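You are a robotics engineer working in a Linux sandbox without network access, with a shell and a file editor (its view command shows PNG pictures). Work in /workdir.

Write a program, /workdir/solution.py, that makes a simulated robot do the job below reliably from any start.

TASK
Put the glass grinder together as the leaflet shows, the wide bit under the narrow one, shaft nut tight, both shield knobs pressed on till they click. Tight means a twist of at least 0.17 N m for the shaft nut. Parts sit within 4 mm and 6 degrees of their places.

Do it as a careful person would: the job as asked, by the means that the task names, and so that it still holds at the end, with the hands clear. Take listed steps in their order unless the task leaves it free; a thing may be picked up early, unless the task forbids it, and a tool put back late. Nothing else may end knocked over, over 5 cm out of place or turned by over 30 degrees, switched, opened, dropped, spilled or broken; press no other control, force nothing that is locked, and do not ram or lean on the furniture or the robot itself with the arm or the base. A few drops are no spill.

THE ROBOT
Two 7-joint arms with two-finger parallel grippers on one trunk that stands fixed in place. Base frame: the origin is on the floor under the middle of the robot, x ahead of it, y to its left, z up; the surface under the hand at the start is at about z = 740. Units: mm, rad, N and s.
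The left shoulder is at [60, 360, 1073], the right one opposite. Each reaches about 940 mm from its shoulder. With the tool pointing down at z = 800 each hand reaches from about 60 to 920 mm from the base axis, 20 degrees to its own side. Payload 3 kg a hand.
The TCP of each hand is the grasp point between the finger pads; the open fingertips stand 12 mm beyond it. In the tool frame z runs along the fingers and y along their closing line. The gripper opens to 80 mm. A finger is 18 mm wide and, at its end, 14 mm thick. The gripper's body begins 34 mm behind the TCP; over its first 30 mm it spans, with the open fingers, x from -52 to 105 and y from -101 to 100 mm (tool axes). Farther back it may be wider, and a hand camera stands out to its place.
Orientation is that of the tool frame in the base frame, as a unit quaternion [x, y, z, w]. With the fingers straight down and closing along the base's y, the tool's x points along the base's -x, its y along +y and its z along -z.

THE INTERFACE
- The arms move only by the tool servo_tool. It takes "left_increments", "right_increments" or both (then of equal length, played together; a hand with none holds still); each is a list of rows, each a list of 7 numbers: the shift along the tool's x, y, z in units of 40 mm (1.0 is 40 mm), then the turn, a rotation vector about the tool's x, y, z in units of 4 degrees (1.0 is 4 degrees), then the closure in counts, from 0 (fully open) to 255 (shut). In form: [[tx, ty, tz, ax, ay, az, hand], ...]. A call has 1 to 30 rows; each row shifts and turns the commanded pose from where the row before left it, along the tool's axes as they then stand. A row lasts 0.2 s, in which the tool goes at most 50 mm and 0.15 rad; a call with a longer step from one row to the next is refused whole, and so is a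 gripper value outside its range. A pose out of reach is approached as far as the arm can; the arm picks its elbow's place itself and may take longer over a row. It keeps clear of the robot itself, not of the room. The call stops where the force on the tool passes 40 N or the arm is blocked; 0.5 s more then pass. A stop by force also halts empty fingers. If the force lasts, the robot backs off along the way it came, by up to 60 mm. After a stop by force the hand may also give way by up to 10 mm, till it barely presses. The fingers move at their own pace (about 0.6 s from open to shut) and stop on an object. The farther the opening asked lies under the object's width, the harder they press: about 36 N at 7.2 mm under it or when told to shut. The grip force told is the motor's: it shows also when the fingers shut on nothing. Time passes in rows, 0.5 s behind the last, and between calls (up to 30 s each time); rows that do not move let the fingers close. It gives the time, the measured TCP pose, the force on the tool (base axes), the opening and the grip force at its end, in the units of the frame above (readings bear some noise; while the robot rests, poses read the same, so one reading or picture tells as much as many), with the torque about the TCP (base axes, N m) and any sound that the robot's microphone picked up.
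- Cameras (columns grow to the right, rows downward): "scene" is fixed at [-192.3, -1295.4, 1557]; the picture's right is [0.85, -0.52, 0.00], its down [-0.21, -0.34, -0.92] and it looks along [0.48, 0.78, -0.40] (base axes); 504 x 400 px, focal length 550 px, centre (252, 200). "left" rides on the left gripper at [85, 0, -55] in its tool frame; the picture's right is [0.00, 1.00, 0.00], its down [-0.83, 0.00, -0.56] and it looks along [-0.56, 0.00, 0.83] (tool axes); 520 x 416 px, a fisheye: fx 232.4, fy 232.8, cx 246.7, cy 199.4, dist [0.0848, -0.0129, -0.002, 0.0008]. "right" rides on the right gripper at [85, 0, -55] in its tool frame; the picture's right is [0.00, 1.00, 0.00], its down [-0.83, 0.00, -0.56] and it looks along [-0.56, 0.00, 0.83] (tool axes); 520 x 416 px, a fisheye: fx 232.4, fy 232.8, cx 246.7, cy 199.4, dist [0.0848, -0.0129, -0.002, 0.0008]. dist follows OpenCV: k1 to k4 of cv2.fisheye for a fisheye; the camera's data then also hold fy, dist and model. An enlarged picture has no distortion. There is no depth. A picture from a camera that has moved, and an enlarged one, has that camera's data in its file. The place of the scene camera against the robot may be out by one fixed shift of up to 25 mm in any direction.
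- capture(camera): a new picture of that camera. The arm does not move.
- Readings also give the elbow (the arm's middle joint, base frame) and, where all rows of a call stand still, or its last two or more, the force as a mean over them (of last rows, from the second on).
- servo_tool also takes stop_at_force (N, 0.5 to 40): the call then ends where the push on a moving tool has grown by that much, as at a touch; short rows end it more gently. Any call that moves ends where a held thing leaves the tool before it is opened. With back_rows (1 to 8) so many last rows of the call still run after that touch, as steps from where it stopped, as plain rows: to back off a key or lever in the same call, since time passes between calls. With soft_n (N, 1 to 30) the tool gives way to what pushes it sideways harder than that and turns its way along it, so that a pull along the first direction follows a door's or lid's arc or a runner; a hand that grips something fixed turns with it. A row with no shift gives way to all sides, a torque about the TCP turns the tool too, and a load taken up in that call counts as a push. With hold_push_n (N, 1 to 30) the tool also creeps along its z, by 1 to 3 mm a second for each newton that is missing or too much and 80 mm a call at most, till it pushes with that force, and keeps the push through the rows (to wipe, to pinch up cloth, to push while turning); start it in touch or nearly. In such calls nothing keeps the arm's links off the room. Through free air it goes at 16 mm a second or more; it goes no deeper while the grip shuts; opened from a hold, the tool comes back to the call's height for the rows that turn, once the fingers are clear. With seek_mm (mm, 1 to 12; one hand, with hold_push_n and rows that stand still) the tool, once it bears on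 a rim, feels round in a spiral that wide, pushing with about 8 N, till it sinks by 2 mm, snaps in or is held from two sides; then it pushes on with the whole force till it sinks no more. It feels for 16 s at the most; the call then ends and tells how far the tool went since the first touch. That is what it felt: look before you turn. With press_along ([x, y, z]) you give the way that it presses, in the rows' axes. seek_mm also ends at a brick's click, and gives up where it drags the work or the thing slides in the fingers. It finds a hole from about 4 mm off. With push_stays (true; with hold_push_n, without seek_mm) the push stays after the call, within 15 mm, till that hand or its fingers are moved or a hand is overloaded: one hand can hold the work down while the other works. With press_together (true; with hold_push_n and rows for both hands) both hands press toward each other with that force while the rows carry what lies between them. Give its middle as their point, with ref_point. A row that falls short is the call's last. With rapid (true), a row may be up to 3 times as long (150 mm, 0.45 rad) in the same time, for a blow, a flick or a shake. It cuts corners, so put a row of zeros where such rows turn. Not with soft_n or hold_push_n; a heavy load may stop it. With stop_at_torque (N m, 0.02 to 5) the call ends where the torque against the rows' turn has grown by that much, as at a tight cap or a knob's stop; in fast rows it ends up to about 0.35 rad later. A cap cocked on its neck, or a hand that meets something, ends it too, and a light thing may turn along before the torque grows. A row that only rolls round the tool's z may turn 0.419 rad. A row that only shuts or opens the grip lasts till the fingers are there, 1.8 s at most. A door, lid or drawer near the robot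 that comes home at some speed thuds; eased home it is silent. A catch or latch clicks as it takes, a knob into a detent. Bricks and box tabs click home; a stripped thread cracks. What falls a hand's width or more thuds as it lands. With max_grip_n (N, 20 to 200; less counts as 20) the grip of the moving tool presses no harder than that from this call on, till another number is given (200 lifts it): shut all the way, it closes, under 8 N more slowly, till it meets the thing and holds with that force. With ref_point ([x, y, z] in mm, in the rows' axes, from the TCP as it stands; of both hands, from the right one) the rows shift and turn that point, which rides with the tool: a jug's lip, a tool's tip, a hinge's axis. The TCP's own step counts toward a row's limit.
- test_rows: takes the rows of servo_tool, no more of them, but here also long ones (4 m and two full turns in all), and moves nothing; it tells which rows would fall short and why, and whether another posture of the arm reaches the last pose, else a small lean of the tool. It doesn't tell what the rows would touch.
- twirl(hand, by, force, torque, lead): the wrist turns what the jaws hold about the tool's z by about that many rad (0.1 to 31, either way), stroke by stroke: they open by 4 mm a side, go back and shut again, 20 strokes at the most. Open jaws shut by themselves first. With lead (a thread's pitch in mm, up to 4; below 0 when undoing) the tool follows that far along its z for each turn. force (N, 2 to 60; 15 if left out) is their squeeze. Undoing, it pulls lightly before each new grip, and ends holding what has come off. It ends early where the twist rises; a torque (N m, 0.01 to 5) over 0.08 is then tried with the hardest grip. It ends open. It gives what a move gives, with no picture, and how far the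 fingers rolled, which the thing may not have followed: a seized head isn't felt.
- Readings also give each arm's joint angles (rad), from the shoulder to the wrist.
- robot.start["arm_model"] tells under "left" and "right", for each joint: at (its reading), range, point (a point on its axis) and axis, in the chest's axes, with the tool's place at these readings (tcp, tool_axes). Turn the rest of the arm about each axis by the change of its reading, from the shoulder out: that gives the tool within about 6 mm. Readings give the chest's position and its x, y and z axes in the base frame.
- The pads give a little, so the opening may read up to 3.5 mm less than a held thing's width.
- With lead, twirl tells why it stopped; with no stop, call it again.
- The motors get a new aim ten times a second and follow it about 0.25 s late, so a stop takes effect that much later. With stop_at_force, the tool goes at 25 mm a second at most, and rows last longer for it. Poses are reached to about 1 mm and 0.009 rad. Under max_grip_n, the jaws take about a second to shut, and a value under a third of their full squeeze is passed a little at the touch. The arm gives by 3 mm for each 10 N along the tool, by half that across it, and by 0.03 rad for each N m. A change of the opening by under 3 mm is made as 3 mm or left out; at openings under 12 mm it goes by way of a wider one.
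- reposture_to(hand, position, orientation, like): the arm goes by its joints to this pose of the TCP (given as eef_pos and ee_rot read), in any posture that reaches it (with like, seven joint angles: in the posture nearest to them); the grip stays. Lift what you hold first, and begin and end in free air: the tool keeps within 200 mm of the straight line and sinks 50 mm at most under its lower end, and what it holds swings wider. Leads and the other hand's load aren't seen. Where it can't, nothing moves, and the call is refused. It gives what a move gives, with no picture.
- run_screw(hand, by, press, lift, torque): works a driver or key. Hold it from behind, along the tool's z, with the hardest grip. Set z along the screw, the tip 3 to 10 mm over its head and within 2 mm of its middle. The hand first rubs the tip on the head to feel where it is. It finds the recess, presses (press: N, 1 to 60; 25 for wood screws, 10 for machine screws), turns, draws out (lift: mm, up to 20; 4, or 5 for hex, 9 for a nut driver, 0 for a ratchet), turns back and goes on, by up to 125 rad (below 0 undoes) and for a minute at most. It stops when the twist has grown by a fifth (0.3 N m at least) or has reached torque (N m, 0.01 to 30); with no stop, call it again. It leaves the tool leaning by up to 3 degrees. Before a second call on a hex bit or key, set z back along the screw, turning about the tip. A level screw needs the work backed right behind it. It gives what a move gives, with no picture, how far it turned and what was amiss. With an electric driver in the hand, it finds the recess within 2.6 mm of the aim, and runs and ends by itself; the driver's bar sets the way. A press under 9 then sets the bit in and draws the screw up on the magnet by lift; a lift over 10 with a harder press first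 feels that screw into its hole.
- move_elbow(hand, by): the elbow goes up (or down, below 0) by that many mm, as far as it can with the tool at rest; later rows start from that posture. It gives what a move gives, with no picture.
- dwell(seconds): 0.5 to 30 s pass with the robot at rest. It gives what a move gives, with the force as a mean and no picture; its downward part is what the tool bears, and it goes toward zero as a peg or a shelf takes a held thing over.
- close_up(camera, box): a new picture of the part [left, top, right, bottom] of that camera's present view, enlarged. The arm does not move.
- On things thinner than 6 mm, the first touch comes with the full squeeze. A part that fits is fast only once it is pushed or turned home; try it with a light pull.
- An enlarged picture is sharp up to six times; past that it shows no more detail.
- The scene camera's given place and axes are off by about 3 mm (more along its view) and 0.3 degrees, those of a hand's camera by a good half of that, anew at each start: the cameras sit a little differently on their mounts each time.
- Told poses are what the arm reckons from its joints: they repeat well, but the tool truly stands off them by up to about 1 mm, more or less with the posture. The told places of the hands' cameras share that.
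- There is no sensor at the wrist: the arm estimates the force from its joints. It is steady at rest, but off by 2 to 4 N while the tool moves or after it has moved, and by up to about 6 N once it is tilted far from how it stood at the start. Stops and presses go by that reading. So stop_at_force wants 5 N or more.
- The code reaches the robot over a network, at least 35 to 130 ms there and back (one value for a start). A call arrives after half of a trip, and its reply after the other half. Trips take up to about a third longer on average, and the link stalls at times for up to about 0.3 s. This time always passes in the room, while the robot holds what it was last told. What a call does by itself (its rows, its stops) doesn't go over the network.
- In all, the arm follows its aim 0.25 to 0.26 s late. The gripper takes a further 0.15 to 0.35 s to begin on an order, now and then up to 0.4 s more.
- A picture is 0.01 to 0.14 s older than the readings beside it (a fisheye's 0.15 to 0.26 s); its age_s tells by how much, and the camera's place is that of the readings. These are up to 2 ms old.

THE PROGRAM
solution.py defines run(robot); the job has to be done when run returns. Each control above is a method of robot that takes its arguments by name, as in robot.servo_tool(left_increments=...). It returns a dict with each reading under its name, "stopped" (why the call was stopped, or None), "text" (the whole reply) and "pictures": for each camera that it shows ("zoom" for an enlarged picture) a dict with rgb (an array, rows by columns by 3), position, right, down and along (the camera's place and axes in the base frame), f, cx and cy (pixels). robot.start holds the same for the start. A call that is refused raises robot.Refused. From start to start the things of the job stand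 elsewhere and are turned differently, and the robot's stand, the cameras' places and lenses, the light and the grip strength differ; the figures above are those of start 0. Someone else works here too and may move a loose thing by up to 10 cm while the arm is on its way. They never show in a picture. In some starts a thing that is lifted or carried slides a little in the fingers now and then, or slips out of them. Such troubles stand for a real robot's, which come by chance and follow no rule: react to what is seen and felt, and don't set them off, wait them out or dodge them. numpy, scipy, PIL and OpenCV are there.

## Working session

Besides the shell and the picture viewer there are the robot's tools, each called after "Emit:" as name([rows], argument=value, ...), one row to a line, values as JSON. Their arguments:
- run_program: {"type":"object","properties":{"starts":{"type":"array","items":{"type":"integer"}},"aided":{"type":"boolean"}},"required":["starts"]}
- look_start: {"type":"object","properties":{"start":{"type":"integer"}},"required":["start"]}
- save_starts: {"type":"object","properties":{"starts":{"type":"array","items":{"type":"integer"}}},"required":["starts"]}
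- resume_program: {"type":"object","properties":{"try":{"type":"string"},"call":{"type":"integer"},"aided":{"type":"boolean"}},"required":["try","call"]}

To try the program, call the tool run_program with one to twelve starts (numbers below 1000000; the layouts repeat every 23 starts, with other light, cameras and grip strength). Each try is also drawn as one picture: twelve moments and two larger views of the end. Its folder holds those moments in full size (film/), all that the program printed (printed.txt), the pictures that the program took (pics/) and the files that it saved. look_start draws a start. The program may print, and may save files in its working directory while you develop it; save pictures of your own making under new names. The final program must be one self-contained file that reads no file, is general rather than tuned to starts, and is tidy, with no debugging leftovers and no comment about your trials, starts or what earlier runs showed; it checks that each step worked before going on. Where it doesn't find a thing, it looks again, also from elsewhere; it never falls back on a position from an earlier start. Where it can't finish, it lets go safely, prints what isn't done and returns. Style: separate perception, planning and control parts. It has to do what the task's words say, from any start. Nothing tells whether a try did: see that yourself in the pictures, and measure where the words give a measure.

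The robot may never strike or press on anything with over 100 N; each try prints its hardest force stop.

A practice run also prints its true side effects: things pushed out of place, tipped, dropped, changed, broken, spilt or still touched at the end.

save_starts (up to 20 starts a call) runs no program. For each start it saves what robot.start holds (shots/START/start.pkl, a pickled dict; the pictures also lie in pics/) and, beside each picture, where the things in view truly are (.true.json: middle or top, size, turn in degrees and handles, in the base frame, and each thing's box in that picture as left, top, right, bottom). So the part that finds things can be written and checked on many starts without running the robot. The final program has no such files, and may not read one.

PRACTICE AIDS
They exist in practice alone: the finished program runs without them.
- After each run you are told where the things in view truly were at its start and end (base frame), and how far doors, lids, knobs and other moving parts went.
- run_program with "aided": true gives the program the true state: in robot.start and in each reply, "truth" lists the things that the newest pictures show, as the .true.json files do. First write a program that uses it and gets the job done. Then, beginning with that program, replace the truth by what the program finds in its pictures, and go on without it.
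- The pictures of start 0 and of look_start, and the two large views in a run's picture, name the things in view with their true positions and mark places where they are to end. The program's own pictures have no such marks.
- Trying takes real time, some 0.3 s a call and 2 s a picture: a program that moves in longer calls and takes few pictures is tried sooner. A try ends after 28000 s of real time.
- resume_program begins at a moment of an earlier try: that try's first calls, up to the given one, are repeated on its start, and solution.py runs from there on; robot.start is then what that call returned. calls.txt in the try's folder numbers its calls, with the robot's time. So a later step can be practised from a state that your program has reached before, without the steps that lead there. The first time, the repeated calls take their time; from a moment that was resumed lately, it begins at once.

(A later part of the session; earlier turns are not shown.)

Emit:
run_program(starts=[108,114,200,201,202,203,204,205], aided=true)

```text
start 108: the program ran to its end; ended at 2064 s after 1253 calls; force stops 0; side effects: none; picture: runs/051_start108/film.png
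truly, at the start (base frame, mm): grinder housing middle [622.0, 182.0, 815.0], turned -89.0 degrees; water tray middle [503.0, 450.0, 755.0], turned -136.0 degrees; work grid middle [735.0, 459.0, 748.0], turned -156.0 degrees; work grid middle [902.0, 557.0, 748.0], turned 36.0 degrees; shaft seal middle [781.0, -267.0, 744.0], turned -63.0 degrees; wide grinding bit middle [495.0, -218.0, 752.0], turned -22.0 degrees; narrow grinding bit middle [735.0, 34.0, 750.0], turned 78.0 degrees; wick sponge middle [495.0, 139.0, 761.0], turned -45.0 degrees; filler block middle [901.0, -148.0, 752.0], turned 81.0 degrees; straight fence middle [649.0, -283.0, 752.0], turned 109.0 degrees; wide splash guard middle [815.0, -183.0, 794.0], turned 0.0 degrees; narrow splash guard middle [815.0, -93.0, 794.0], turned 0.0 degrees; shield post middle [659.0, -128.0, 818.0], turned -89.0 degrees; narrow splash guard middle [815.0, -138.0, 794.0], turned 0.0 degrees; shield post middle [661.0, -183.0, 818.0], turned -89.0 degrees; eye shield middle [643.0, 696.0, 750.0], turned -160.0 degrees
truly, at the end (base frame, mm): grinder housing middle [622.0, 182.0, 815.0], turned -89.0 degrees; water tray middle [617.0, 182.0, 825.0], turned 91.0 degrees; work grid middle [617.0, 227.0, 842.0], turned 91.0 degrees; work grid middle [619.0, 137.0, 842.0], turned -90.0 degrees; wide grinding bit middle [616.0, 182.0, 846.0], turned 134.0 degrees; narrow grinding bit middle [617.0, 182.0, 868.0], turned 82.0 degrees; wick sponge middle [640.0, 182.0, 835.0], turned -89.0 degrees; filler block middle [595.0, 181.0, 826.0], turned -89.0 degrees; straight fence middle [566.0, 182.0, 843.0], turned 91.0 degrees; wide splash guard middle [704.0, 183.0, 852.0], turned 91.0 degrees; narrow splash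 guard middle [666.0, 290.0, 852.0], turned 1.0 degrees; shield post middle [615.0, 289.0, 874.0], turned -56.0 degrees; narrow splash guard middle [668.0, 78.0, 852.0], turned 1.0 degrees; shield post middle [618.0, 75.0, 874.0], turned -44.0 degrees; eye shield middle [617.0, 182.0, 935.0], turned 91.0 degrees; shaft nut middle [617.0, 182.0, 884.0], turned -9.0 degrees

start 114: the program ran to its end; ended at 1801 s after 1052 calls; force stops 0; side effects: none; picture: runs/051_start114/film.png
truly, at the start (base frame, mm): grinder housing middle [562.0, 110.0, 815.0], turned 179.0 degrees; water tray middle [543.0, 373.0, 755.0], turned 124.0 degrees; work grid middle [735.0, 394.0, 748.0], turned -15.0 degrees; work grid middle [907.0, 565.0, 748.0], turned 17.0 degrees; shaft seal middle [579.0, -182.0, 758.0], turned -31.0 degrees; wide grinding bit middle [793.0, 84.0, 752.0], turned -130.0 degrees; narrow grinding bit middle [560.0, -56.0, 750.0], turned 88.0 degrees; wick sponge middle [774.0, -61.0, 761.0], turned -25.0 degrees; filler block middle [830.0, 172.0, 752.0], turned 136.0 degrees; straight fence middle [750.0, -306.0, 752.0], turned -142.0 degrees; wide splash guard middle [887.0, -194.0, 794.0], turned -21.0 degrees; narrow splash guard middle [919.0, -109.0, 794.0], turned -21.0 degrees; shield post middle [725.0, -180.0, 818.0], turned -90.0 degrees; narrow splash guard middle [903.0, -152.0, 794.0], turned -21.0 degrees; shield post middle [725.0, -235.0, 818.0], turned -90.0 degrees; eye shield middle [647.0, 624.0, 750.0], turned -31.0 degrees
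truly, at the end (base frame, mm): grinder housing middle [561.0, 110.0, 815.0], turned 179.0 degrees; water tray middle [562.0, 115.0, 825.0], turned -1.0 degrees; work grid middle [608.0, 114.0, 842.0], turned -1.0 degrees; work grid middle [517.0, 115.0, 842.0], turned 179.0 degrees; shaft seal middle [561.0, 115.0, 830.0], turned -8.0 degrees; wide grinding bit middle [562.0, 115.0, 846.0], turned 110.0 degrees; narrow grinding bit middle [561.0, 115.0, 868.0], turned 52.0 degrees; wick sponge middle [561.0, 92.0, 835.0], turned -1.0 degrees; filler block middle [563.0, 137.0, 826.0], turned 0.0 degrees; straight fence middle [564.0, 167.0, 843.0], turned -1.0 degrees; wide splash guard middle [560.0, 22.0, 852.0], turned -1.0 degrees; narrow splash guard middle [457.0, 67.0, 852.0], turned -91.0 degrees; shield post middle [455.0, 116.0, 874.0], turned -44.0 degrees; narrow splash guard middle [667.0, 64.0, 853.0], turned 89.0 degrees; shield post middle [668.0, 113.0, 874.0], turned -75.0 degrees; eye shield middle [562.0, 115.0, 935.0], turned -1.0 degrees

start 200: the program ran to its end; ended at 7196 s after 4042 calls; force stops 0; side effects: none; picture: runs/051_start200/film.png
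truly, at the start (base frame, mm): grinder housing middle [622.0, 182.0, 815.0], turned -89.0 degrees; water tray middle [503.0, 450.0, 755.0], turned -136.0 degrees; work grid middle [735.0, 459.0, 748.0], turned -156.0 degrees; work grid middle [902.0, 557.0, 748.0], turned 36.0 degrees; shaft seal middle [781.0, -267.0, 744.0], turned -63.0 degrees; wide grinding bit middle [495.0, -218.0, 752.0], turned -22.0 degrees; narrow grinding bit middle [735.0, 34.0, 750.0], turned 78.0 degrees; wick sponge middle [495.0, 139.0, 761.0], turned -45.0 degrees; filler block middle [901.0, -148.0, 752.0], turned 81.0 degrees; straight fence middle [649.0, -283.0, 752.0], turned 109.0 degrees; wide splash guard middle [815.0, -183.0, 794.0], turned 0.0 degrees; narrow splash guard middle [815.0, -93.0, 794.0], turned 0.0 degrees; shield post middle [659.0, -128.0, 818.0], turned -89.0 degrees; narrow splash guard middle [815.0, -138.0, 794.0], turned 0.0 degrees; shield post middle [661.0, -183.0, 818.0], turned -89.0 degrees; eye shield middle [643.0, 696.0, 750.0], turned -160.0 degrees
truly, at the end (base frame, mm): grinder housing middle [622.0, 182.0, 815.0], turned -89.0 degrees; water tray middle [616.0, 182.0, 825.0], turned 91.0 degrees; work grid middle [616.0, 227.0, 842.0], turned 91.0 degrees; work grid middle [616.0, 137.0, 842.0], turned -90.0 degrees; shaft seal middle [616.0, 182.0, 830.0], turned 44.0 degrees; wide grinding bit middle [617.0, 182.0, 846.0], turned -47.0 degrees; narrow grinding bit middle [617.0, 182.0, 868.0], turned 70.0 degrees; wick sponge middle [638.0, 182.0, 835.0], turned 91.0 degrees; filler block middle [593.0, 181.0, 826.0], turned -89.0 degrees; straight fence middle [565.0, 182.0, 843.0], turned 90.0 degrees; wide splash guard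 middle [709.0, 183.0, 852.0], turned 91.0 degrees; narrow splash guard middle [666.0, 285.0, 852.0], turned -179.0 degrees; shield post middle [659.0, -128.0, 818.0], turned -89.0 degrees; narrow splash guard middle [802.0, -140.0, 741.0], turned 16.0 degrees; shield post middle [661.0, -183.0, 818.0], turned -89.0 degrees; eye shield middle [643.0, 696.0, 750.0], turned -160.0 degrees
narrow guard: the narrow guard is not where it was
narrow guard: the narrow guard is not where it was
narrow guard: the narrow guard is nowhere to be seen
narrow guard: the narrow guard is nowhere to be seen
narrow guard: the narrow guard is nowhere to be seen
narrow guard: the narrow guard is nowhere to be seen
narrow guard: the narrow guard is nowhere to be seen
narrow guard: the narrow guard is nowhere to be seen
narrow guard: the narrow guard is nowhere to be seen
narrow guard: the narrow guard is nowhere to be seen
narrow guard: the narrow guard is nowhere to be seen
narrow guard: the narrow guard is nowhere to be seen
narrow guard: the narrow guard is nowhere to be seen
narrow guard: the narrow guard is nowhere to be seen
narrow guard: the narrow guard is nowhere to be seen
narrow guard: the narrow guard is nowhere to be seen
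narrow guard: the narrow guard is nowhere to be seen
EXC ts)
  File "solution.py", line 3238, in call
    if time.time()-DEV['t0']>DEV.get('cap',5000) or DEV.get('mish',0)>DEV.get('most',16): raise DevCap('dev cap')
                                                                                          ^^^^^^^^^^^^^^^^^^^^^^^
<run_path>.DevCap: dev cap

start 201: the program ran to its end; ended at 1797 s after 1138 calls; force stops 0; side effects: none; picture: runs/051_start201/film.png
truly, at the start (base frame, mm): grinder housing middle [679.0, 234.0, 815.0], turned 159.0 degrees; water tray middle [555.0, 496.0, 755.0], turned 173.0 degrees; work grid middle [762.0, 470.0, 748.0], turned -6.0 degrees; work grid middle [902.0, 635.0, 748.0], turned -176.0 degrees; shaft seal middle [625.0, -316.0, 744.0], turned 41.0 degrees; wide grinding bit middle [486.0, -201.0, 752.0], turned -168.0 degrees; narrow grinding bit middle [624.0, -229.0, 750.0], turned -26.0 degrees; wick sponge middle [737.0, 27.0, 761.0], turned -9.0 degrees; filler block middle [531.0, 11.0, 766.0], turned 37.0 degrees; straight fence middle [492.0, 138.0, 752.0], turned 72.0 degrees; wide splash guard middle [842.0, -196.0, 794.0], turned -14.0 degrees; narrow splash guard middle [863.0, -108.0, 794.0], turned -14.0 degrees; shield post middle [675.0, -130.0, 818.0], turned -90.0 degrees; narrow splash guard middle [852.0, -152.0, 794.0], turned -14.0 degrees; shield post middle [675.0, -185.0, 818.0], turned -90.0 degrees; eye shield middle [606.0, 648.0, 750.0], turned -174.0 degrees
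truly, at the end (base frame, mm): grinder housing middle [679.0, 234.0, 815.0], turned 159.0 degrees; water tray middle [682.0, 239.0, 825.0], turned 159.0 degrees; work grid middle [724.0, 223.0, 842.0], turned -21.0 degrees; work grid middle [640.0, 255.0, 842.0], turned 158.0 degrees; shaft seal middle [681.0, 239.0, 830.0], turned 168.0 degrees; wide grinding bit middle [681.0, 239.0, 846.0], turned 90.0 degrees; narrow grinding bit middle [681.0, 239.0, 868.0], turned -72.0 degrees; wick sponge middle [674.0, 218.0, 835.0], turned 158.0 degrees; filler block middle [690.0, 260.0, 826.0], turned 159.0 degrees; straight fence middle [700.0, 287.0, 843.0], turned 159.0 degrees; wide splash guard middle [648.0, 153.0, 852.0], turned -21.0 degrees; narrow splash guard middle [763.0, 153.0, 852.0], turned 69.0 degrees; shield post middle [781.0, 200.0, 874.0], turned -35.0 degrees; narrow splash guard middle [566.0, 229.0, 853.0], turned 69.0 degrees; shield post middle [581.0, 278.0, 874.0], turned 87.0 degrees; eye shield middle [680.0, 240.0, 935.0], turned 159.0 degrees

start 202: the program ran to its end; ended at 1967 s after 1218 calls; force stops 0; side effects: none; picture: runs/051_start202/film.png
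truly, at the start (base frame, mm): grinder housing middle [664.0, 184.0, 815.0], turned -88.0 degrees; water tray middle [565.0, 447.0, 755.0], turned -11.0 degrees; work grid middle [768.0, 468.0, 748.0], turned 20.0 degrees; work grid middle [850.0, 672.0, 748.0], turned 176.0 degrees; shaft seal middle [571.0, 31.0, 751.0], turned -173.0 degrees; wide grinding bit middle [527.0, -163.0, 766.0], turned -94.0 degrees; narrow grinding bit middle [614.0, -238.0, 750.0], turned 68.0 degrees; wick sponge middle [516.0, 122.0, 761.0], turned -24.0 degrees; filler block middle [492.0, 18.0, 752.0], turned 34.0 degrees; straight fence middle [747.0, 13.0, 754.0], turned -159.0 degrees; wide splash guard middle [873.0, -193.0, 794.0], turned 15.0 degrees; narrow splash guard middle [850.0, -106.0, 794.0], turned 15.0 degrees; shield post middle [675.0, -130.0, 818.0], turned -90.0 degrees; narrow splash guard middle [862.0, -149.0, 794.0], turned 15.0 degrees; shield post middle [675.0, -185.0, 818.0], turned -90.0 degrees; eye shield middle [477.0, 629.0, 750.0], turned 11.0 degrees
truly, at the end (base frame, mm): grinder housing middle [664.0, 184.0, 815.0], turned -88.0 degrees; water tray middle [659.0, 184.0, 825.0], turned -88.0 degrees; work grid middle [657.0, 229.0, 842.0], turned 92.0 degrees; work grid middle [660.0, 139.0, 842.0], turned -88.0 degrees; shaft seal middle [659.0, 184.0, 830.0], turned 143.0 degrees; wide grinding bit middle [659.0, 184.0, 846.0], turned 68.0 degrees; narrow grinding bit middle [659.0, 183.0, 868.0], turned -4.0 degrees; wick sponge middle [681.0, 185.0, 835.0], turned 92.0 degrees; filler block middle [637.0, 183.0, 826.0], turned 92.0 degrees; straight fence middle [607.0, 183.0, 843.0], turned -88.0 degrees; wide splash guard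 middle [749.0, 186.0, 852.0], turned 92.0 degrees; narrow splash guard middle [712.0, 78.0, 852.0], turned 2.0 degrees; shield post middle [655.0, 291.0, 874.0], turned 63.0 degrees; narrow splash guard middle [704.0, 288.0, 852.0], turned 2.0 degrees; shield post middle [662.0, 77.0, 874.0], turned 6.0 degrees; eye shield middle [659.0, 183.0, 935.0], turned -88.0 degrees
filler block: the filler block has slid in the fingers
eye shield: the eye shield is not in the fingers

start 203: the program ran to its end; ended at 1803 s after 1065 calls; force stops 0; side effects: none; picture: runs/051_start203/film.png
truly, at the start (base frame, mm): grinder housing middle [542.0, 91.0, 815.0], turned 9.0 degrees; water tray middle [554.0, 352.0, 755.0], turned 45.0 degrees; work grid middle [747.0, 395.0, 748.0], turned -10.0 degrees; work grid middle [885.0, 381.0, 748.0], turned -2.0 degrees; shaft seal middle [432.0, -285.0, 744.0], turned 171.0 degrees; wide grinding bit middle [723.0, -42.0, 752.0], turned -96.0 degrees; narrow grinding bit middle [689.0, -345.0, 750.0], turned -147.0 degrees; wick sponge middle [468.0, -165.0, 761.0], turned 90.0 degrees; filler block middle [810.0, -356.0, 752.0], turned -62.0 degrees; straight fence middle [593.0, -370.0, 746.0], turned -108.0 degrees; wide splash guard middle [895.0, -293.0, 794.0], turned 10.0 degrees; narrow splash guard middle [880.0, -204.0, 794.0], turned 10.0 degrees; shield post middle [675.0, -230.0, 818.0], turned -90.0 degrees; narrow splash guard middle [887.0, -249.0, 794.0], turned 10.0 degrees; shield post middle [675.0, -285.0, 818.0], turned -90.0 degrees; eye shield middle [737.0, 569.0, 750.0], turned -14.0 degrees
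truly, at the end (base frame, mm): grinder housing middle [542.0, 91.0, 815.0], turned 9.0 degrees; water tray middle [542.0, 86.0, 825.0], turned 8.0 degrees; work grid middle [497.0, 79.0, 842.0], turned -172.0 degrees; work grid middle [587.0, 92.0, 842.0], turned 8.0 degrees; shaft seal middle [543.0, 86.0, 830.0], turned -149.0 degrees; wide grinding bit middle [543.0, 86.0, 846.0], turned 165.0 degrees; narrow grinding bit middle [543.0, 86.0, 868.0], turned -106.0 degrees; wick sponge middle [540.0, 108.0, 835.0], turned 8.0 degrees; filler block middle [546.0, 63.0, 826.0], turned 7.0 degrees; straight fence middle [550.0, 35.0, 843.0], turned -172.0 degrees; wide splash guard middle [530.0, 172.0, 852.0], turned 9.0 degrees; narrow splash guard middle [429.0, 119.0, 852.0], turned -81.0 degrees; shield post middle [649.0, 101.0, 874.0], turned 12.0 degrees; narrow splash guard middle [639.0, 151.0, 852.0], turned 99.0 degrees; shield post middle [437.0, 70.0, 874.0], turned -78.0 degrees; eye shield middle [542.0, 86.0, 935.0], turned 8.0 degrees
eye shield: the housing is not where it was

start 204: the program ran to its end; ended at 1883 s after 1157 calls; force stops 0; side effects: none; picture: runs/051_start204/film.png
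truly, at the start (base frame, mm): grinder housing middle [548.0, 49.0, 815.0], turned 172.0 degrees; water tray middle [515.0, 326.0, 755.0], turned 174.0 degrees; work grid middle [758.0, 298.0, 748.0], turned -20.0 degrees; work grid middle [901.0, 513.0, 748.0], turned 143.0 degrees; shaft seal middle [747.0, -99.0, 744.0], turned 104.0 degrees; wide grinding bit middle [649.0, -350.0, 752.0], turned -48.0 degrees; narrow grinding bit middle [563.0, -329.0, 748.0], turned 2.0 degrees; wick sponge middle [774.0, 75.0, 761.0], turned 37.0 degrees; filler block middle [583.0, -381.0, 752.0], turned 83.0 degrees; straight fence middle [498.0, -200.0, 752.0], turned 70.0 degrees; wide splash guard middle [805.0, -286.0, 794.0], turned 0.0 degrees; narrow splash guard middle [804.0, -196.0, 794.0], turned 0.0 degrees; shield post middle [675.0, -230.0, 818.0], turned -90.0 degrees; narrow splash guard middle [805.0, -241.0, 794.0], turned 0.0 degrees; shield post middle [675.0, -285.0, 818.0], turned -90.0 degrees; eye shield middle [666.0, 614.0, 750.0], turned 0.0 degrees
truly, at the end (base frame, mm): grinder housing middle [548.0, 49.0, 815.0], turned 172.0 degrees; water tray middle [549.0, 54.0, 825.0], turned 172.0 degrees; work grid middle [505.0, 61.0, 842.0], turned 172.0 degrees; work grid middle [594.0, 49.0, 842.0], turned -8.0 degrees; shaft seal middle [549.0, 54.0, 830.0], turned 74.0 degrees; wide grinding bit middle [549.0, 54.0, 846.0], turned 104.0 degrees; narrow grinding bit middle [549.0, 54.0, 868.0], turned -1.0 degrees; wick sponge middle [546.0, 32.0, 835.0], turned -8.0 degrees; filler block middle [552.0, 77.0, 826.0], turned 172.0 degrees; straight fence middle [557.0, 106.0, 843.0], turned 173.0 degrees; wide splash guard middle [536.0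, -37.0, 852.0], turned -8.0 degrees; narrow splash guard middle [441.0, 18.0, 852.0], turned 82.0 degrees; shield post middle [443.0, 69.0, 874.0], turned -100.0 degrees; narrow splash guard middle [645.0, -9.0, 853.0], turned 82.0 degrees; shield post middle [655.0, 40.0, 874.0], turned -113.0 degrees; eye shield middle [549.0, 55.0, 935.0], turned 173.0 degrees
work grid: the work grid has slid in the fingers
wide guard: the wide guard is not in the fingers
wide guard: the wide guard has slid in the fingers
shield post: the shield post is not where it was

start 205: the program ran to its end; ended at 1926 s after 1173 calls; force stops 0; side effects: none; picture: runs/051_start205/film.png
truly, at the start (base frame, mm): grinder housing middle [662.0, 184.0, 815.0], turned -20.0 degrees; water tray middle [428.0, 454.0, 755.0], turned -120.0 degrees; work grid middle [697.0, 466.0, 748.0], turned 1.0 degrees; work grid middle [892.0, 602.0, 748.0], turned -171.0 degrees; shaft seal middle [728.0, -74.0, 744.0], turned 173.0 degrees; wide grinding bit middle [483.0, -111.0, 752.0], turned 33.0 degrees; narrow grinding bit middle [485.0, 70.0, 750.0], turned -98.0 degrees; wick sponge middle [874.0, -240.0, 761.0], turned -128.0 degrees; filler block middle [508.0, -42.0, 752.0], turned -85.0 degrees; straight fence middle [604.0, -86.0, 766.0], turned 80.0 degrees; wide splash guard middle [846.0, -159.0, 794.0], turned -27.0 degrees; narrow splash guard middle [887.0, -78.0, 794.0], turned -27.0 degrees; shield post middle [675.0, -130.0, 818.0], turned -90.0 degrees; narrow splash guard middle [866.0, -118.0, 794.0], turned -27.0 degrees; shield post middle [675.0, -185.0, 818.0], turned -90.0 degrees; eye shield middle [649.0, 660.0, 750.0], turned 15.0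 degrees
truly, at the end (base frame, mm): grinder housing middle [661.0, 184.0, 815.0], turned -20.0 degrees; water tray middle [660.0, 179.0, 825.0], turned 160.0 degrees; work grid middle [618.0, 195.0, 842.0], turned 160.0 degrees; work grid middle [702.0, 164.0, 842.0], turned -20.0 degrees; shaft seal middle [660.0, 179.0, 830.0], turned -102.0 degrees; wide grinding bit middle [660.0, 179.0, 846.0], turned 2.0 degrees; narrow grinding bit middle [660.0, 179.0, 868.0], turned -134.0 degrees; wick sponge middle [668.0, 200.0, 835.0], turned 159.0 degrees; filler block middle [652.0, 157.0, 826.0], turned -20.0 degrees; straight fence middle [643.0, 131.0, 843.0], turned 160.0 degrees; wide splash guard middle [691.0, 266.0, 852.0], turned -20.0 degrees; narrow splash guard middle [776.0, 190.0, 852.0], turned 69.0 degrees; shield post middle [559.0, 216.0, 874.0], turned 61.0 degrees; narrow splash guard middle [580.0, 262.0, 852.0], turned 70.0 degrees; shield post middle [761.0, 142.0, 874.0], turned -16.0 degrees; eye shield middle [660.0, 179.0, 935.0], turned -20.0 degrees
shaft seal: the shaft seal is not where it was
eye shield: the housing is not where it was
```

```bash
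cd /workdir/dev; cat lg.sh; ls ../runs/051_start200 | head -30; grep -n "narrow guard" ../runs/051_start200/log.txt | head -30 | cut -c1-220
```

```text
#!/bin/sh
# lg.sh run from-pattern [to-pattern]
sed -n "/${2:-survey done}/,${3:+/$3/}${3:-\$}p" /workdir/runs/$1/log.txt 2>/dev/null >/tmp/lg.txt || true
if [ -n "$3" ]; then sed -n "/$2/,/$3/p" /workdir/runs/$1/log.txt > /tmp/lg.txt; fi
grep -v '   grip' /tmp/lg.txt | sed 's/stops so far: [0-9]*, the hardest at [0-9]* N|*//' | grep -Ev "servo_tool (left|right) \{('stop_at_force': [0-9.]*)?\} .* w [0-9.]* [0-9.]* *$" | sed "s/'press_along': \[[^]]*\]//; s/servo_tool//; s/tr(yaw [^)]*)//; s/; the commanded pose.*//; s/the force on the tool changed by as much as was asked/force/; s/stopped in row \([0-9]*\) ([a-z]* hand)/stop \1/; s/the [a-z]* tool went since the first touch/went/; s/it sank and bears again, or is held from two sides/sank/; s/{'stop_at_force': \([0-9.]*\)}/f\1/; s/'hold_push_n'/push/; s/ 0\.[01]s$//; s/   */ /g; s/\[ /[/g" | cut -c1-${W:-250}
calls.txt
film
film.png
log.txt
pics
printed.txt
scene.pkl
solution.py
start.pkl
state00_348.pkl
state01_389.pkl
state02_456.pkl
state03_504.pkl
state04_590.pkl
state05_632.pkl
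state06_676.pkl
state07_717.pkl
state08_765.pkl
state09_828.pkl
state10_872.pkl
state11_921.pkl
state12_1261.pkl
stateCC_208.pkl
v000.pkl
v001.pkl
v002.pkl
v003.pkl
v004.pkl
v005.pkl
v006.pkl
12:[33 c109 t150]    near narrow guard [ 815.4 -138.   795.6] yaw -0.7 tilt 1.8 err [0.4 0.  1.6] tr(yaw 0.0 tilt 2) d [ 0.2  1.3  0.6 -2.  -0.2 -0.6] s 0.62 [30, 31, 32]
13:[33 c109 t150]    near narrow guard [815.1 -92.9 794.4] yaw 0.7 tilt 2.2 err [0.1 0.1 0.4] tr(yaw 0.0 tilt 2) d [-0.2  1.4 -0.7 -2.4  0.2  0.9] s 0.72 [30, 31, 32]
15:[33 c109 t150] load narrow guard [ 815.4 -138.   795.6] yaw -0.7 tilt 1.8 err [0.4 0.  1.6] tr(yaw 0.0 tilt 2)
16:[33 c109 t150] load narrow guard [815.1 -92.9 794.4] yaw 0.7 tilt 2.2 err [0.1 0.1 0.4] tr(yaw 0.0 tilt 2)
49:[65 c253 t422]    near narrow guard [ 815.9 -138.4  795.6] yaw -0.2 tilt 2.3 err [ 0.9 -0.4  1.6] tr(yaw 0.0 tilt 2) d [ 0.5 -0.4 -0.  -0.5  0.1  0.6] s 0.87 [64]
53:[68 c276 t462]    near narrow guard [ 814.  -316.3  795.7] yaw 0.1 tilt 4.0 err [-0.  -0.3  1.7] tr(yaw 0.0 tilt 4) d [-0.9  0.8 -0.9 -2.   0.4  1. ] s 0.71 [65, 66, 67]
54:[68 c276 t462]    near narrow guard [ 814.7 -271.8  794.7] yaw -0.2 tilt 4.3 err [-0.3 -0.8  0.7] tr(yaw 0.0 tilt 4) d [-0.   0.3 -0.6 -2.  -0.2 -0.7] s 0.66 [65, 66, 67]
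56:[68 c276 t462] load narrow guard [ 814.  -316.3  795.7] yaw 0.1 tilt 4.0 err [-0.  -0.3  1.7] tr(yaw 0.0 tilt 4)
57:[68 c276 t462] load narrow guard [ 814.7 -271.8  794.7] yaw -0.2 tilt 4.3 err [-0.3 -0.8  0.7] tr(yaw 0.0 tilt 4)
68:[74 c321 t557]    near narrow guard [ 815.1 -316.9  795.3] yaw -0.2 tilt 4.1 err [ 1.1 -0.9  1.3] tr(yaw 0.0 tilt 4) d [ 1.2 -0.6 -0.3 -0.2  0.2 -0.4] s 0.90 [73]
72:[77 c348 t601]    near narrow guard [ 814.5 -137.6  795.6] yaw 0.0 tilt 4.0 err [-0.5  0.4  1.6] tr(yaw 0.0 tilt 4) d [ 0.3  0.1  0.3 -0.2  0.1  0.2] s 0.72 [74, 75, 76]
73:[77 c348 t601]    near narrow guard [814.9 -93.2 794.7] yaw -0.7 tilt 4.3 err [-0.1 -0.2  0.7] tr(yaw 0.0 tilt 4) d [-0.3  0.1  0.3 -0.1 -0.1 -0.3] s 0.70 [74, 75, 76]
75:[77 c348 t601] load narrow guard [ 814.5 -137.6  795.6] yaw 0.0 tilt 4.0 err [-0.5  0.4  1.6] tr(yaw 0.0 tilt 4)
76:[77 c348 t601] load narrow guard [814.9 -93.2 794.7] yaw -0.7 tilt 4.3 err [-0.1 -0.2  0.7] tr(yaw 0.0 tilt 4)
291:[181 c921 t1574] ===== narrow guard state11_921.pkl cpu 111 real 1329
292:[181 c921 t1574] route narrow guard [ 814. -138.  796.] ('4.0', 'right', '[ 796. -135.  834.] yaw -178 lean 45', 'direct [648. 287. 891.] yaw -179 lean 45') 1.3s
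293:[181 c921 t1574] route narrow guard [815. -93. 795.] ('2.0', 'left', '[793. -90. 833.] yaw -180 lean 30', 'direct [687. 288. 892.] yaw 1 lean 30') 0.5s
294:[182 c929 t1594]    near narrow guard [815.6 -93.5 794.6] yaw 1.5 tilt 4.0 err [13.6 46.5 53.6] tr(yaw 16.0 tilt 90) d [ 0.7 -0.3 -0.   0.4  0.2  2.3] s 0.08 [181]
295:[182 c929 t1594] MISHAP the narrow guard is not where it was
296:[184 c940 t1620] examine narrow guard [811.5 -81.7 757.8] yaw 102.3 tilt 90.7 err [ 9.5 58.3 16.8] tr(yaw 16.0 tilt 90) score 0.20 6.5s
297:[186 c946 t1636] examine narrow guard [872.7  -8.3 795.1] yaw -175.8 tilt 91.0 err [ 70.7 131.7  54.1] tr(yaw 16.0 tilt 90) score 0.23 8.1s
298:[193 c973 t1694] examine narrow guard [ 859.8 -382.1  743.2] yaw 155.3 tilt 89.6 err [-0.2 -0.1  2.2] tr(yaw 155.0 tilt 90) score 0.73 0.5s
299:[193 c973 t1694] route narrow guard [ 814. -138.  796.] ('3.5', 'right', '[ 796. -135.  834.] yaw -178 lean 45', 'direct [648. 287. 891.] yaw -179 lean 45') 0.5s
300:[193 c973 t1694] route narrow guard [ 860. -382.  743.] ('8.1', 'right', '[ 853. -398.  758.] yaw 65 lean 16', 'handover') 3.7s
301:[194 c977 t1703]    near narrow guard [ 811.5 -135.6  795.4] yaw 0.3 tilt 5.8 err [ 9.5  4.4 54.4] tr(yaw 16.0 tilt 90) d [-2.9  2.1 -0.2 -1.8  0.   0.3] s 0.13 [193]
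302:[194 c977 t1703] MISHAP the narrow guard is not where it was
303:[197 c991 t1732] examine narrow guard [ 797.6 -151.9  758.9] yaw 12.4 tilt 85.6 err [ -4.4 -11.9  17.9] tr(yaw 16.0 tilt 90) score 0.18 10.2s
304:[201 c1009 t1777] examine narrow guard [ 816.  -141.1  757.9] yaw 104.7 tilt 96.6 err [14.  -1.1 16.9] tr(yaw 16.0 tilt 90) score 0.13 14.2s
305:[209 c1035 t1826] examine narrow guard [858.4 343.6 782.6] yaw 93.5 tilt 150.3 err [ 56.4 483.6  41.6] tr(yaw 16.0 tilt 90) score 0.24 3.4s
306:[211 c1044 t1849] examine narrow guard [ 802.2 -143.7  780.4] yaw 102.8 tilt 133.1 err [ 0.2 -3.7 39.4] tr(yaw 16.0 tilt 90) score 0.18 4.9s
```

View /workdir/runs/051_start200/film.png

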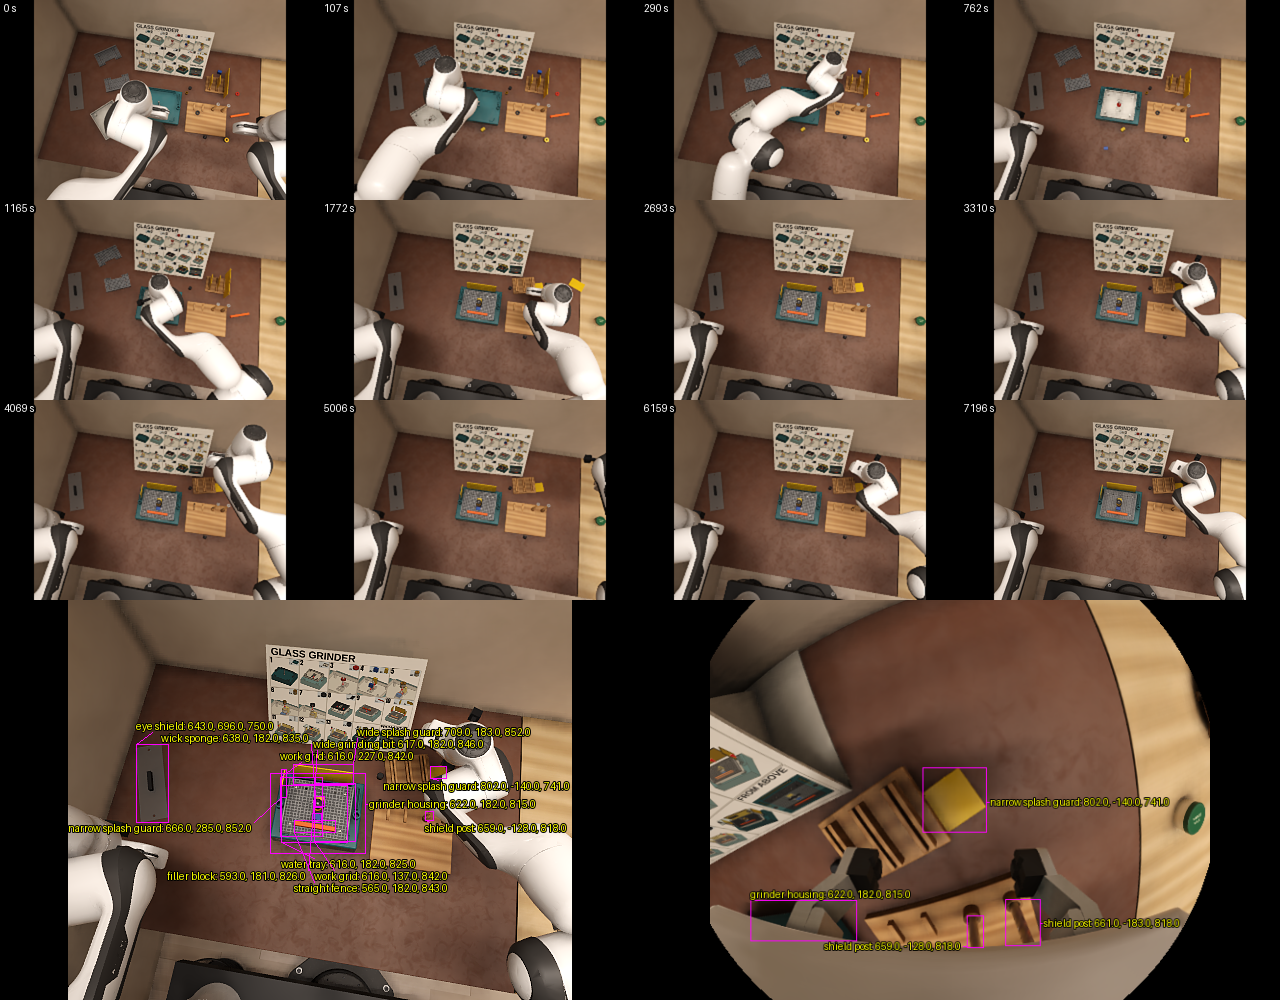

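```bash
cd /workdir/dev; sed -n '272,345p' ../runs/051_start200/log.txt | grep -v '   grip' | cut -c1-200; ls ../runs/051_start200/film
```

```text
[170 c872 t1501]    refit fence [561.7 182.9 845.5] yaw -89.6 tilt 83.4 err [-3.3  0.9  2.5] tr(yaw 90.0 tilt 0) d [ 1.2  0.6 -1.2  0.4 -6.5  0.4] s 0.43 [168, 169]
[170 c872 t1501] ===== wide guard state10_872.pkl cpu 107 real 1252
[170 c872 t1501] route wide guard [ 815. -187.  795.] ('2.6', 'right', '[ 781. -189.  822.] yaw 178 lean 31', 'direct [706. 150. 880.] yaw -89 lean 30') 1.9s
[171 c878 t1515]    near wide guard [ 814.4 -187.5  794.9] yaw -0.5 tilt 4.8 err [0.4 0.5 0.9] tr(yaw 0.0 tilt 4) d [-0.2 -0.1 -0.5  0.2 -0.1 -0. ] s 0.97 [170]
[173 c892 t1529]    held wide guard d(tool) [ 0.   0.2 -0.  -0.4 -0.   0.3] err [0.6 0.2 0.9] tr(yaw -1.0 tilt 4) [171, 172] 0.0s
[173 c892 t1529] route wide guard [ 814. -188.  842.] ('1.6', 'right', '[ 780. -190.  868.] yaw 178 lean 31', 'direct [707. 150. 880.] yaw -89 lean 30') 0.0s
[173 c894 t1537]    servo_tool right {} [744.7, -19.8, 999.0] F [0.4, -1.0, -1.3] w 3.1 36.6 heard: thud, thud
[174 c899 t1547]    group housing d [ 0.6  0.3  0.2 -0.  -0.   0. ] err [-0.2  0.4  0.2] tr(yaw -89.0 tilt 0) s 0.67 [173] 0.1s
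[176 c901 t1547]    held wide guard d(tool) [ 0.  -0.1 -0.   0.2  0.  -0.2] err [0.8 0.3 0.4] tr(yaw 91.0 tilt 1) [174, 175] 0.0s
[177 c905 t1554]    held wide guard d(tool) [-0.4  0.   0.3 -0.  -0.5 -0. ] err [0.4 0.2 0.9] tr(yaw 91.0 tilt 1) [176] 0.1s
[179 c910 t1558]    held wide guard d(tool) [ 0. -0. -0.  0.  0.  0.] err [ 0.3 -0.8  0.3] tr(yaw 91.0 tilt 0) [177, 178] 0.0s
[179 c910 t1558]    group housing d [ 0.1 -0.3  0.3 -0.  -0.1 -0.1] err [-0.1  0.   0.3] tr(yaw -89.0 tilt 0) s 0.72 [173, 177, 178] 0.3s
[179 c914 t1564]    lowered, left -0.3
[181 c921 t1574]    SEATED [ 2.8 -1. ] s 0.79 TRUE off [ 2.  0. -0.] tilt 4 [179, 180]
[181 c921 t1574] ===== narrow guard state11_921.pkl cpu 111 real 1329
[181 c921 t1574] route narrow guard [ 814. -138.  796.] ('4.0', 'right', '[ 796. -135.  834.] yaw -178 lean 45', 'direct [648. 287. 891.] yaw -179 lean 45') 1.3s
[181 c921 t1574] route narrow guard [815. -93. 795.] ('2.0', 'left', '[793. -90. 833.] yaw -180 lean 30', 'direct [687. 288. 892.] yaw 1 lean 30') 0.5s
[182 c929 t1594]    near narrow guard [815.6 -93.5 794.6] yaw 1.5 tilt 4.0 err [13.6 46.5 53.6] tr(yaw 16.0 tilt 90) d [ 0.7 -0.3 -0.   0.4  0.2  2.3] s 0.08 [181]
[182 c929 t1594] MISHAP the narrow guard is not where it was
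[184 c940 t1620] examine narrow guard [811.5 -81.7 757.8] yaw 102.3 tilt 90.7 err [ 9.5 58.3 16.8] tr(yaw 16.0 tilt 90) score 0.20 6.5s
[186 c946 t1636] examine narrow guard [872.7  -8.3 795.1] yaw -175.8 tilt 91.0 err [ 70.7 131.7  54.1] tr(yaw 16.0 tilt 90) score 0.23 8.1s
[193 c973 t1694] examine narrow guard [ 859.8 -382.1  743.2] yaw 155.3 tilt 89.6 err [-0.2 -0.1  2.2] tr(yaw 155.0 tilt 90) score 0.73 0.5s
[193 c973 t1694] route narrow guard [ 814. -138.  796.] ('3.5', 'right', '[ 796. -135.  834.] yaw -178 lean 45', 'direct [648. 287. 891.] yaw -179 lean 45') 0.5s
[193 c973 t1694] route narrow guard [ 860. -382.  743.] ('8.1', 'right', '[ 853. -398.  758.] yaw 65 lean 16', 'handover') 3.7s
[194 c977 t1703]    near narrow guard [ 811.5 -135.6  795.4] yaw 0.3 tilt 5.8 err [ 9.5  4.4 54.4] tr(yaw 16.0 tilt 90) d [-2.9  2.1 -0.2 -1.8  0.   0.3] s 0.13 [193]
[194 c977 t1703] MISHAP the narrow guard is not where it was
[197 c991 t1732] examine narrow guard [ 797.6 -151.9  758.9] yaw 12.4 tilt 85.6 err [ -4.4 -11.9  17.9] tr(yaw 16.0 tilt 90) score 0.18 10.2s
[201 c1009 t1777] examine narrow guard [ 816.  -141.1  757.9] yaw 104.7 tilt 96.6 err [14.  -1.1 16.9] tr(yaw 16.0 tilt 90) score 0.13 14.2s
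[209 c1035 t1826] examine narrow guard [858.4 343.6 782.6] yaw 93.5 tilt 150.3 err [ 56.4 483.6  41.6] tr(yaw 16.0 tilt 90) score 0.24 3.4s
[211 c1044 t1849] examine narrow guard [ 802.2 -143.7  780.4] yaw 102.8 tilt 133.1 err [ 0.2 -3.7 39.4] tr(yaw 16.0 tilt 90) score 0.18 4.9s
[211 c1044 t1849] NOT FOUND narrow guard
[232 c1116 t1965] examine narrow guard [ 845.3 -374.5  771.4] yaw 147.6 tilt 89.6 err [-14.7   7.5  30.4] tr(yaw 155.0 tilt 90) score 0.21 4.5s
[234 c1123 t1982] examine narrow guard [ 794.4 -152.3  778.1] yaw 107.1 tilt 113.1 err [ -7.6 -12.3  37.1] tr(yaw 16.0 tilt 90) score 0.21 3.0s
[234 c1123 t1982] NOT FOUND narrow guard
[240 c1141 t2009] MISHAP the right arm does not reach there
[249 c1172 t2060] MISHAP the left arm does not reach there
[252 c1184 t2086] examine narrow guard [ 796.5 -134.9  786.2] yaw -74.0 tilt 41.4 err [-5.5  5.1 45.2] tr(yaw 16.0 tilt 90) score 0.23 3.7s
[252 c1184 t2086] NOT FOUND narrow guard
[252 c1184 t2086] MISHAP the narrow guard is nowhere to be seen
[252 c1185 t2091] route narrow guard [ 860. -382.  743.] ('8.0', 'right', '[ 853. -398.  758.] yaw -115 lean 16', 'handover') 2.5s
[253 c1189 t2099]    near narrow guard [ 860.1 -382.4  742. ] yaw 155.2 tilt 90.0 err [ 0.1 -0.4  1. ] tr(yaw 155.0 tilt 90) d [ 0.4 -0.2 -1.1 -1.3 -1.8 -0. ] s 0.99 [252]
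[254 c1203 t2116]    held narrow guard d(tool) [-0.2 -0.   0.3 -0.   0.3 -0.2] err [-0.1 -0.3  0.6] tr(yaw 155.0 tilt 90) [253] 0.1s
[254 c1203 t2116] route narrow guard [ 860. -382.  787.] ('3.2', 'right', '[ 853. -398.  799.] yaw -115 lean 15', 'handover') 2.2s
[255 c1207 t2124]    held narrow guard d(tool) [ 0.1  0.   0.  -0.1  0.  -0. ] err [ 0.5 -0.1  0.3] tr(yaw -180.0 tilt 125) [254] 0.1s
[256 c1212 t2134]    refit narrow guard [ 599.4    4.9 1055.3] yaw -179.7 tilt 54.7 err [ 0.4 -0.1  0.3] tr(yaw -180.0 tilt 125) d [-0.1 -0.   0.  -0.1  0.1  0.3] s 0.92 [255]
[257 c1225 t2149]    held narrow guard d(tool) [-0.7  0.1 -0.3 -0.   0.4 -0.1] err [ 0.2 -0.2  1. ] tr(yaw -180.0 tilt 125) [256] 0.0s
[257 c1225 t2149] route narrow guard [ 599.    5. 1056.] ('0.1', 'left', '[ 598.   18. 1063.] yaw -95 lean 55', 'direct [666. 290. 868.] yaw -89 lean 0') 0.0s
[258 c1233 t2164]    group housing d [-0.6 -0.  -0.  -0.1 -0.   0. ] err [-0.5 -0.1 -0. ] tr(yaw -89.0 tilt 0) s 0.65 [257] 0.1s
[259 c1234 t2164]    held narrow guard d(tool) [ 0.1 -0.  -0.5  0.   0.4  0.1] err [ 0.1 -0.2  0.5] tr(yaw -180.0 tilt 180) [258] 0.1s
[260 c1241 t2179]    held narrow guard d(tool) [ 0.4  0.   0.1 -0.  -0.2 -0. ] err [0.  0.1 0.5] tr(yaw -180.0 tilt 180) [259] 0.1s
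[261 c1245 t2183]    held narrow guard d(tool) [-0.3  0.   0.5 -0.  -0.1  0.1] err [ 0.2 -0.1  0.5] tr(yaw -179.0 tilt 179) [260] 0.1s
[261 c1245 t2183]    group housing d [-0.1  0.1 -0.2  0.  -0.  -0. ] err [-0.5 -0.1 -0.2] tr(yaw -89.0 tilt 0) s 0.54 [257, 260] 0.1s
[261 c1254 t2193]    lowered, left 0.5
[263 c1261 t2205]    SEATED [2.6 0.1] s 0.83 TRUE off [ 0. -2. -0.] tilt 176 [261, 262]
[263 c1261 t2205] ===== narrow guard state12_1261.pkl cpu 187 real 1762
[266 c1275 t2234] examine narrow guard [ 797.8 -140.9  754.1] yaw 17.6 tilt 92.0 err [-4.2 -0.9 13.1] tr(yaw 16.0 tilt 90) score 0.18 9.0s
[270 c1290 t2270] examine narrow guard [ 798.4 -149.2  761.1] yaw 11.9 tilt 79.6 err [-3.6 -9.2 20.1] tr(yaw 16.0 tilt 90) score 0.22 11.3s
[278 c1318 t2321] examine narrow guard [831.2 340.7 786.5] yaw -86.0 tilt 169.0 err [165.2  55.7 -65.5] tr(yaw -179.0 tilt 176) score 0.23 2.7s
[280 c1325 t2339] examine narrow guard [ 794.5 -155.5  786.1] yaw 102.7 tilt 73.9 err [ -7.5 -15.5  45.1] tr(yaw 16.0 tilt 90) score 0.17 3.5s
[282 c1333 t2359] examine narrow guard [839.  237.3 777.5] yaw 10.9 tilt 88.1 err [173.  -47.7 -74.5] tr(yaw -179.0 tilt 176) score 0.18 2.8s
[282 c1333 t2359] NOT FOUND narrow guard
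00_0s.png
01_107s.png
02_290s.png
03_762s.png
04_1165s.png
05_1772s.png
06_2693s.png
07_3310s.png
08_4069s.png
09_5006s.png
10_6159s.png
11_7196s.png
```

```bash
cd /workdir; cat src/scout.py
```

```text
from control import *

# ======================================================================
# CONTROL: getting about, and looking for things
# ======================================================================

OVERVIEW_HEIGHT = 1085.0
OVERVIEW_BOX = [115, 5, 379, 269]
# Places and yaws from which the hands see the whole table between them, in the order of a tour.
OVERVIEWS = {"right": [(465, -330, 0), (465, -100, 0), (625, 20, 0), (625, -210, 0), (765, -330, 0), (750, -100, 0),
                       (750, -100, 180), (765, -330, 180), (600, -400, 90)],
             "left": [(465, 380, 0), (465, 130, 0), (625, 250, 0), (640, 520, 50), (720, 520, 10), (765, 380, 0),
                      (750, 130, 0), (750, 130, -180), (765, 380, -180)]}
LOOSE_KINDS = [TRAY, GRID, GRID, SHIELD, FENCE, SEAL, FILLER, SPONGE, WIDE_BIT, NARROW_BIT, NUT, KNOB, KNOB]


class Scout:
    """Moves the hands among the things, and keeps track of where these are.

    lost tells where each missing kind was last, ghosts where one may yet stand; the things in kept cannot go missing.
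    """

    def __init__(self, robot):
        self.link = Link(robot)
        self.arms = [Arm(self.link, "left", 1, self.forget), Arm(self.link, "right", -1, self.forget)]
        self.scene, self.lost, self.ghosts, self.kept = Scene(), {}, {}, []

    def other(self, arm):
        return self.arms[arm is self.arms[0]]

    def obstacles(self, *left_out):
        held = [arm.load for arm in self.arms]
        return self.scene.fixtures + self.scene.bodies(*left_out, *held) + list(self.ghosts.values())

    def travel(self, arm, target, *left_out):
        other = self.other(arm)
        bodies = self.obstacles(*left_out) + arm_bodies(other, other.pose, other.joints, other.opening)
        space = Space(bodies + ([other.load.body] if other.load else []))
        if arm.kinematics.solve([target])[1][0] < 0:
            raise Mishap(f"the {arm.name} arm does not reach there")
        path = find_path(arm, target, space)
        if path is None:
            arm.swing(find_swing(arm, space))
            path = find_path(arm, target, space)
        if path is None:
            raise Mishap(f"the {arm.name} arm finds no way")
        over, down = path
        arm.follow(over)
        if sum(map(len, over)) > 3:
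            arm.unwind()
        arm.follow([down])

    def park(self, arm):
        if gap(arm.pose, parking_pose(arm))[0] > 20:
            self.travel(arm, parking_pose(arm))

    def go(self, arm, target, *left_out):
        """Takes a hand to a pose, with the other one out of the way."""
        self.park(self.other(arm))
        self.travel(arm, target, *left_out)

    def overview(self, near=None, within=np.inf, swing=0):
        """Wide pictures of the table, or of its part around a point."""
        views = []
        for arm in self.arms[::-1]:
            for x, y, yaw in OVERVIEWS[arm.name]:
                if near is None or length(near[:2] - (x, y) - 40 * turn(Z, yaw)[:2, 0]) < within:
                    with contextlib.suppress(Mishap):
                        self.go(arm, tool_pose((x, y, OVERVIEW_HEIGHT), yaw - swing * arm.side))
                        views.append(arm.picture(OVERVIEW_BOX))
        return views

    def look_at(self, centre, radius, count, *left_out, earlier=()):
        """Close pictures of a ball from so many other sides than the earlier eyes, taken by empty hands."""
        views, eyes, stands = [], list(earlier), 0
        arms = [arm for arm in self.arms if not arm.load]
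        while stands < count and len(eyes) < len(earlier) + count + 2:
            arm, tool = find_viewpoint(arms, centre, radius, Space(self.obstacles()), self.scene.bodies(*left_out), eyes)
            if arm is None:
                break
            eyes.append(carry(tool, arm.camera.mount[:3, 3]))
            with contextlib.suppress(Mishap):
                self.go(arm, tool)
                views += arm.views(centre + ring(8) * radius)
                stands += 1
        if not views:
            raise Mishap("no hand can get a look there")
        return views

    def examine(self, kind, centre, within):
        """Looks closely for a thing within some distance of a point; returns it, and how well the pictures agree."""
        radius = 1.15 * kind.shape.radius + within
        views = self.look_at(centre, radius, 2)
        pose, score = find_resting(self.scene, kind, centre, within, views)
        if UNLIKELY < score and (score < SURE or within > 30):
            centre, eyes = carry(pose, kind.shape.centre), [view.eye for view in views]
            views += self.look_at(centre, 1.15 * kind.shape.radius + 10, 1 + (within > 30), earlier=eyes)
            pose, score = find_resting(self.scene, kind, centre, 10, views[-3:])
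        return Thing(kind, rolled_right(kind, pose, views, self.scene.bodies())), score

    def find(self, kind, views, floors):
        """A thing that wide pictures hint at and close ones bear out, or None."""
        rise = min(np.ptp(kind.shape.bounds, axis=0)) * (0.2 if kind.bears else 0.5)
        best, best_score = None, LIKELY
        for pose, _ in itertools.islice(find_candidates(self.scene, kind, views, rise, floors, self.lost.get(kind)), 4):
            with contextlib.suppress(Mishap):
                thing, score = self.examine(kind, carry(pose, kind.shape.centre), 10)
                if score > best_score:
                    best, best_score = thing, score
            if best_score > SURE:
                break
        return best

    def find_fixture(self, kind, views, rise):
        """The pose of one of the large things that the others stand around or in."""
        pose, score = next(find_candidates(self.scene, kind, views, rise), (None, 0.0))
        if score < 0.2:
            raise Mishap(f"the {kind.name} is not to be seen")
        return pose

    def find_holder(self, holder, colour, rise, views):
        """Adds a holder to the scene, and what stands in it; returns them all."""
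        pose = levelled(self.find_fixture(loaded(holder, colour), views, rise), TABLE)
        return [self.scene.add(holder, pose)] + [self.scene.add(kind, pose @ shift(*at)) for kind, at in LOADS[holder]]

    def measure_housing(self, members):
        """Fits the housing to close pictures, along with the parts that ride on it; it may have been pushed aside."""
        housing, *riders = members
        for _ in range(3):
            views, blockers = self.look_at(housing.centre, 150, 3, *members), self.scene.bodies(housing)
            pose, _ = max((find_level(HOUSING, housing.pose @ way, 12, 9, views, blockers)
                           for way in ([SAME] if riders else [SAME, ROUND_ABOUT])), key=lambda found: found[1])
            if refit_group(self.scene, members, views, pose, LEVEL) > DOUBTFUL:
                return
            pose, _ = find_level(HOUSING, housing.pose, 110, 45, views, self.scene.bodies(*members))
            refit_group(self.scene, members, views, pose, LEVEL)
        raise Mishap("the housing is not to be made out")

    def measure_loads(self, members):
        """Fits a holder to close pictures, and then each of the things that stand in it."""
        holder, *loads = members
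        views = self.look_at(holder.centre + 30 * Z, 0.8 * holder.kind.shape.radius + 25, 3, *members)
        pose, _ = find_level(loaded(holder.kind, "wood"), holder.pose, 8, 4.5, views, self.scene.bodies(*members))
        refit_group(self.scene, members, views, pose, LEVEL)
        for thing in loads:
            offsets = patch(8, 1.2, thing.pose[:3, 0]) if thing.kind.wobble > 1 else patch(1.2, 1.2, X, Y)
            thing.pose, _ = find_near(thing.kind, thing.pose, views, self.scene.bodies(thing), offsets)

    def forget(self, thing, may_stand=False):
        """Takes a thing that no hand holds off the scene; if it may yet stand where it was, the hands keep clear of there."""
        if thing in self.scene.things and thing not in self.kept + [arm.load for arm in self.arms]:
            self.scene.things.remove(thing)
            self.lost[thing.kind] = thing.centre
            if may_stand:
                self.ghosts[thing.kind] = thing.body

    def recall(self, thing):
        """Puts a thing that was missing back on the scene."""
        self.scene.things.append(thing)
        self.lost.pop(thing.kind, None)
        self.ghosts.pop(thing.kind, None)
        return thing

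    def sightings(self, kind):
        """Looks for a missing thing where it was last, around there, all over the table, and then from other sides."""
        near = self.lost.get(kind)
        if near is not None:
            near[2] = min(near[2], self.scene.floors(near[None])[0] + kind.shape.radius)
            for within in (22, 110):
                with contextlib.suppress(Mishap):
                    thing, score = self.examine(kind, near, within)
                    yield thing if score > SURE - 0.1 else None
        for within, swing in ((230, 0), (np.inf, 0), (np.inf, 70))[near is None:]:
            views = self.overview(near, within, swing)
            yield views and self.find(kind, views, [thing for thing in self.scene.things if thing.kind.bears])

    def look_for(self, kind):
        thing = next(filter(None, self.sightings(kind)), None)
        if thing is None:
            raise Mishap(f"the {kind.name} is nowhere to be seen")
        for other in [other for other in self.scene.things if other.kind.can_be_set_down]:
            if clearance(*thing.body, *other.body, 1.0) < -2.5:
                self.forget(other)
        return self.recall(thing)

    def find_again(self, thing):
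        """Measures anew a thing that has been let go."""
        self.forget(thing, may_stand=True)
        return self.look_for(thing.kind)

    def survey(self):
        """Finds the cameras' true places on the hands, the table's bounds and the whole kit."""
        for arm in self.arms:
            arm.calibrate()
        scene = self.scene = Scene()
        views = self.overview()
        for arm in self.arms:
            arm.camera.balance([view for view in views if view.camera is arm.camera])
        find_walls(scene, views)
        pose, score = find_leaflet(scene, views)
        if score > 0.2:
            scene.fixtures.append(leaflet_stand(scene.add(LEAFLET, pose)))
        housing = scene.add(HOUSING, self.find_fixture(HOUSING, views, DECK))
        board, rack = (self.find_holder(*holder, views) for holder in ((BOARD, "wood", 14), (RACK, "yellow", 50)))
        self.measure_housing([housing])
        self.measure_loads(board)
        self.measure_loads(rack)
        for kind in LOOSE_KINDS:
            scene.things += filter(None, [self.find(kind, views, board[:1] if kind.shape.radius < 60 else ())])
        return True
```

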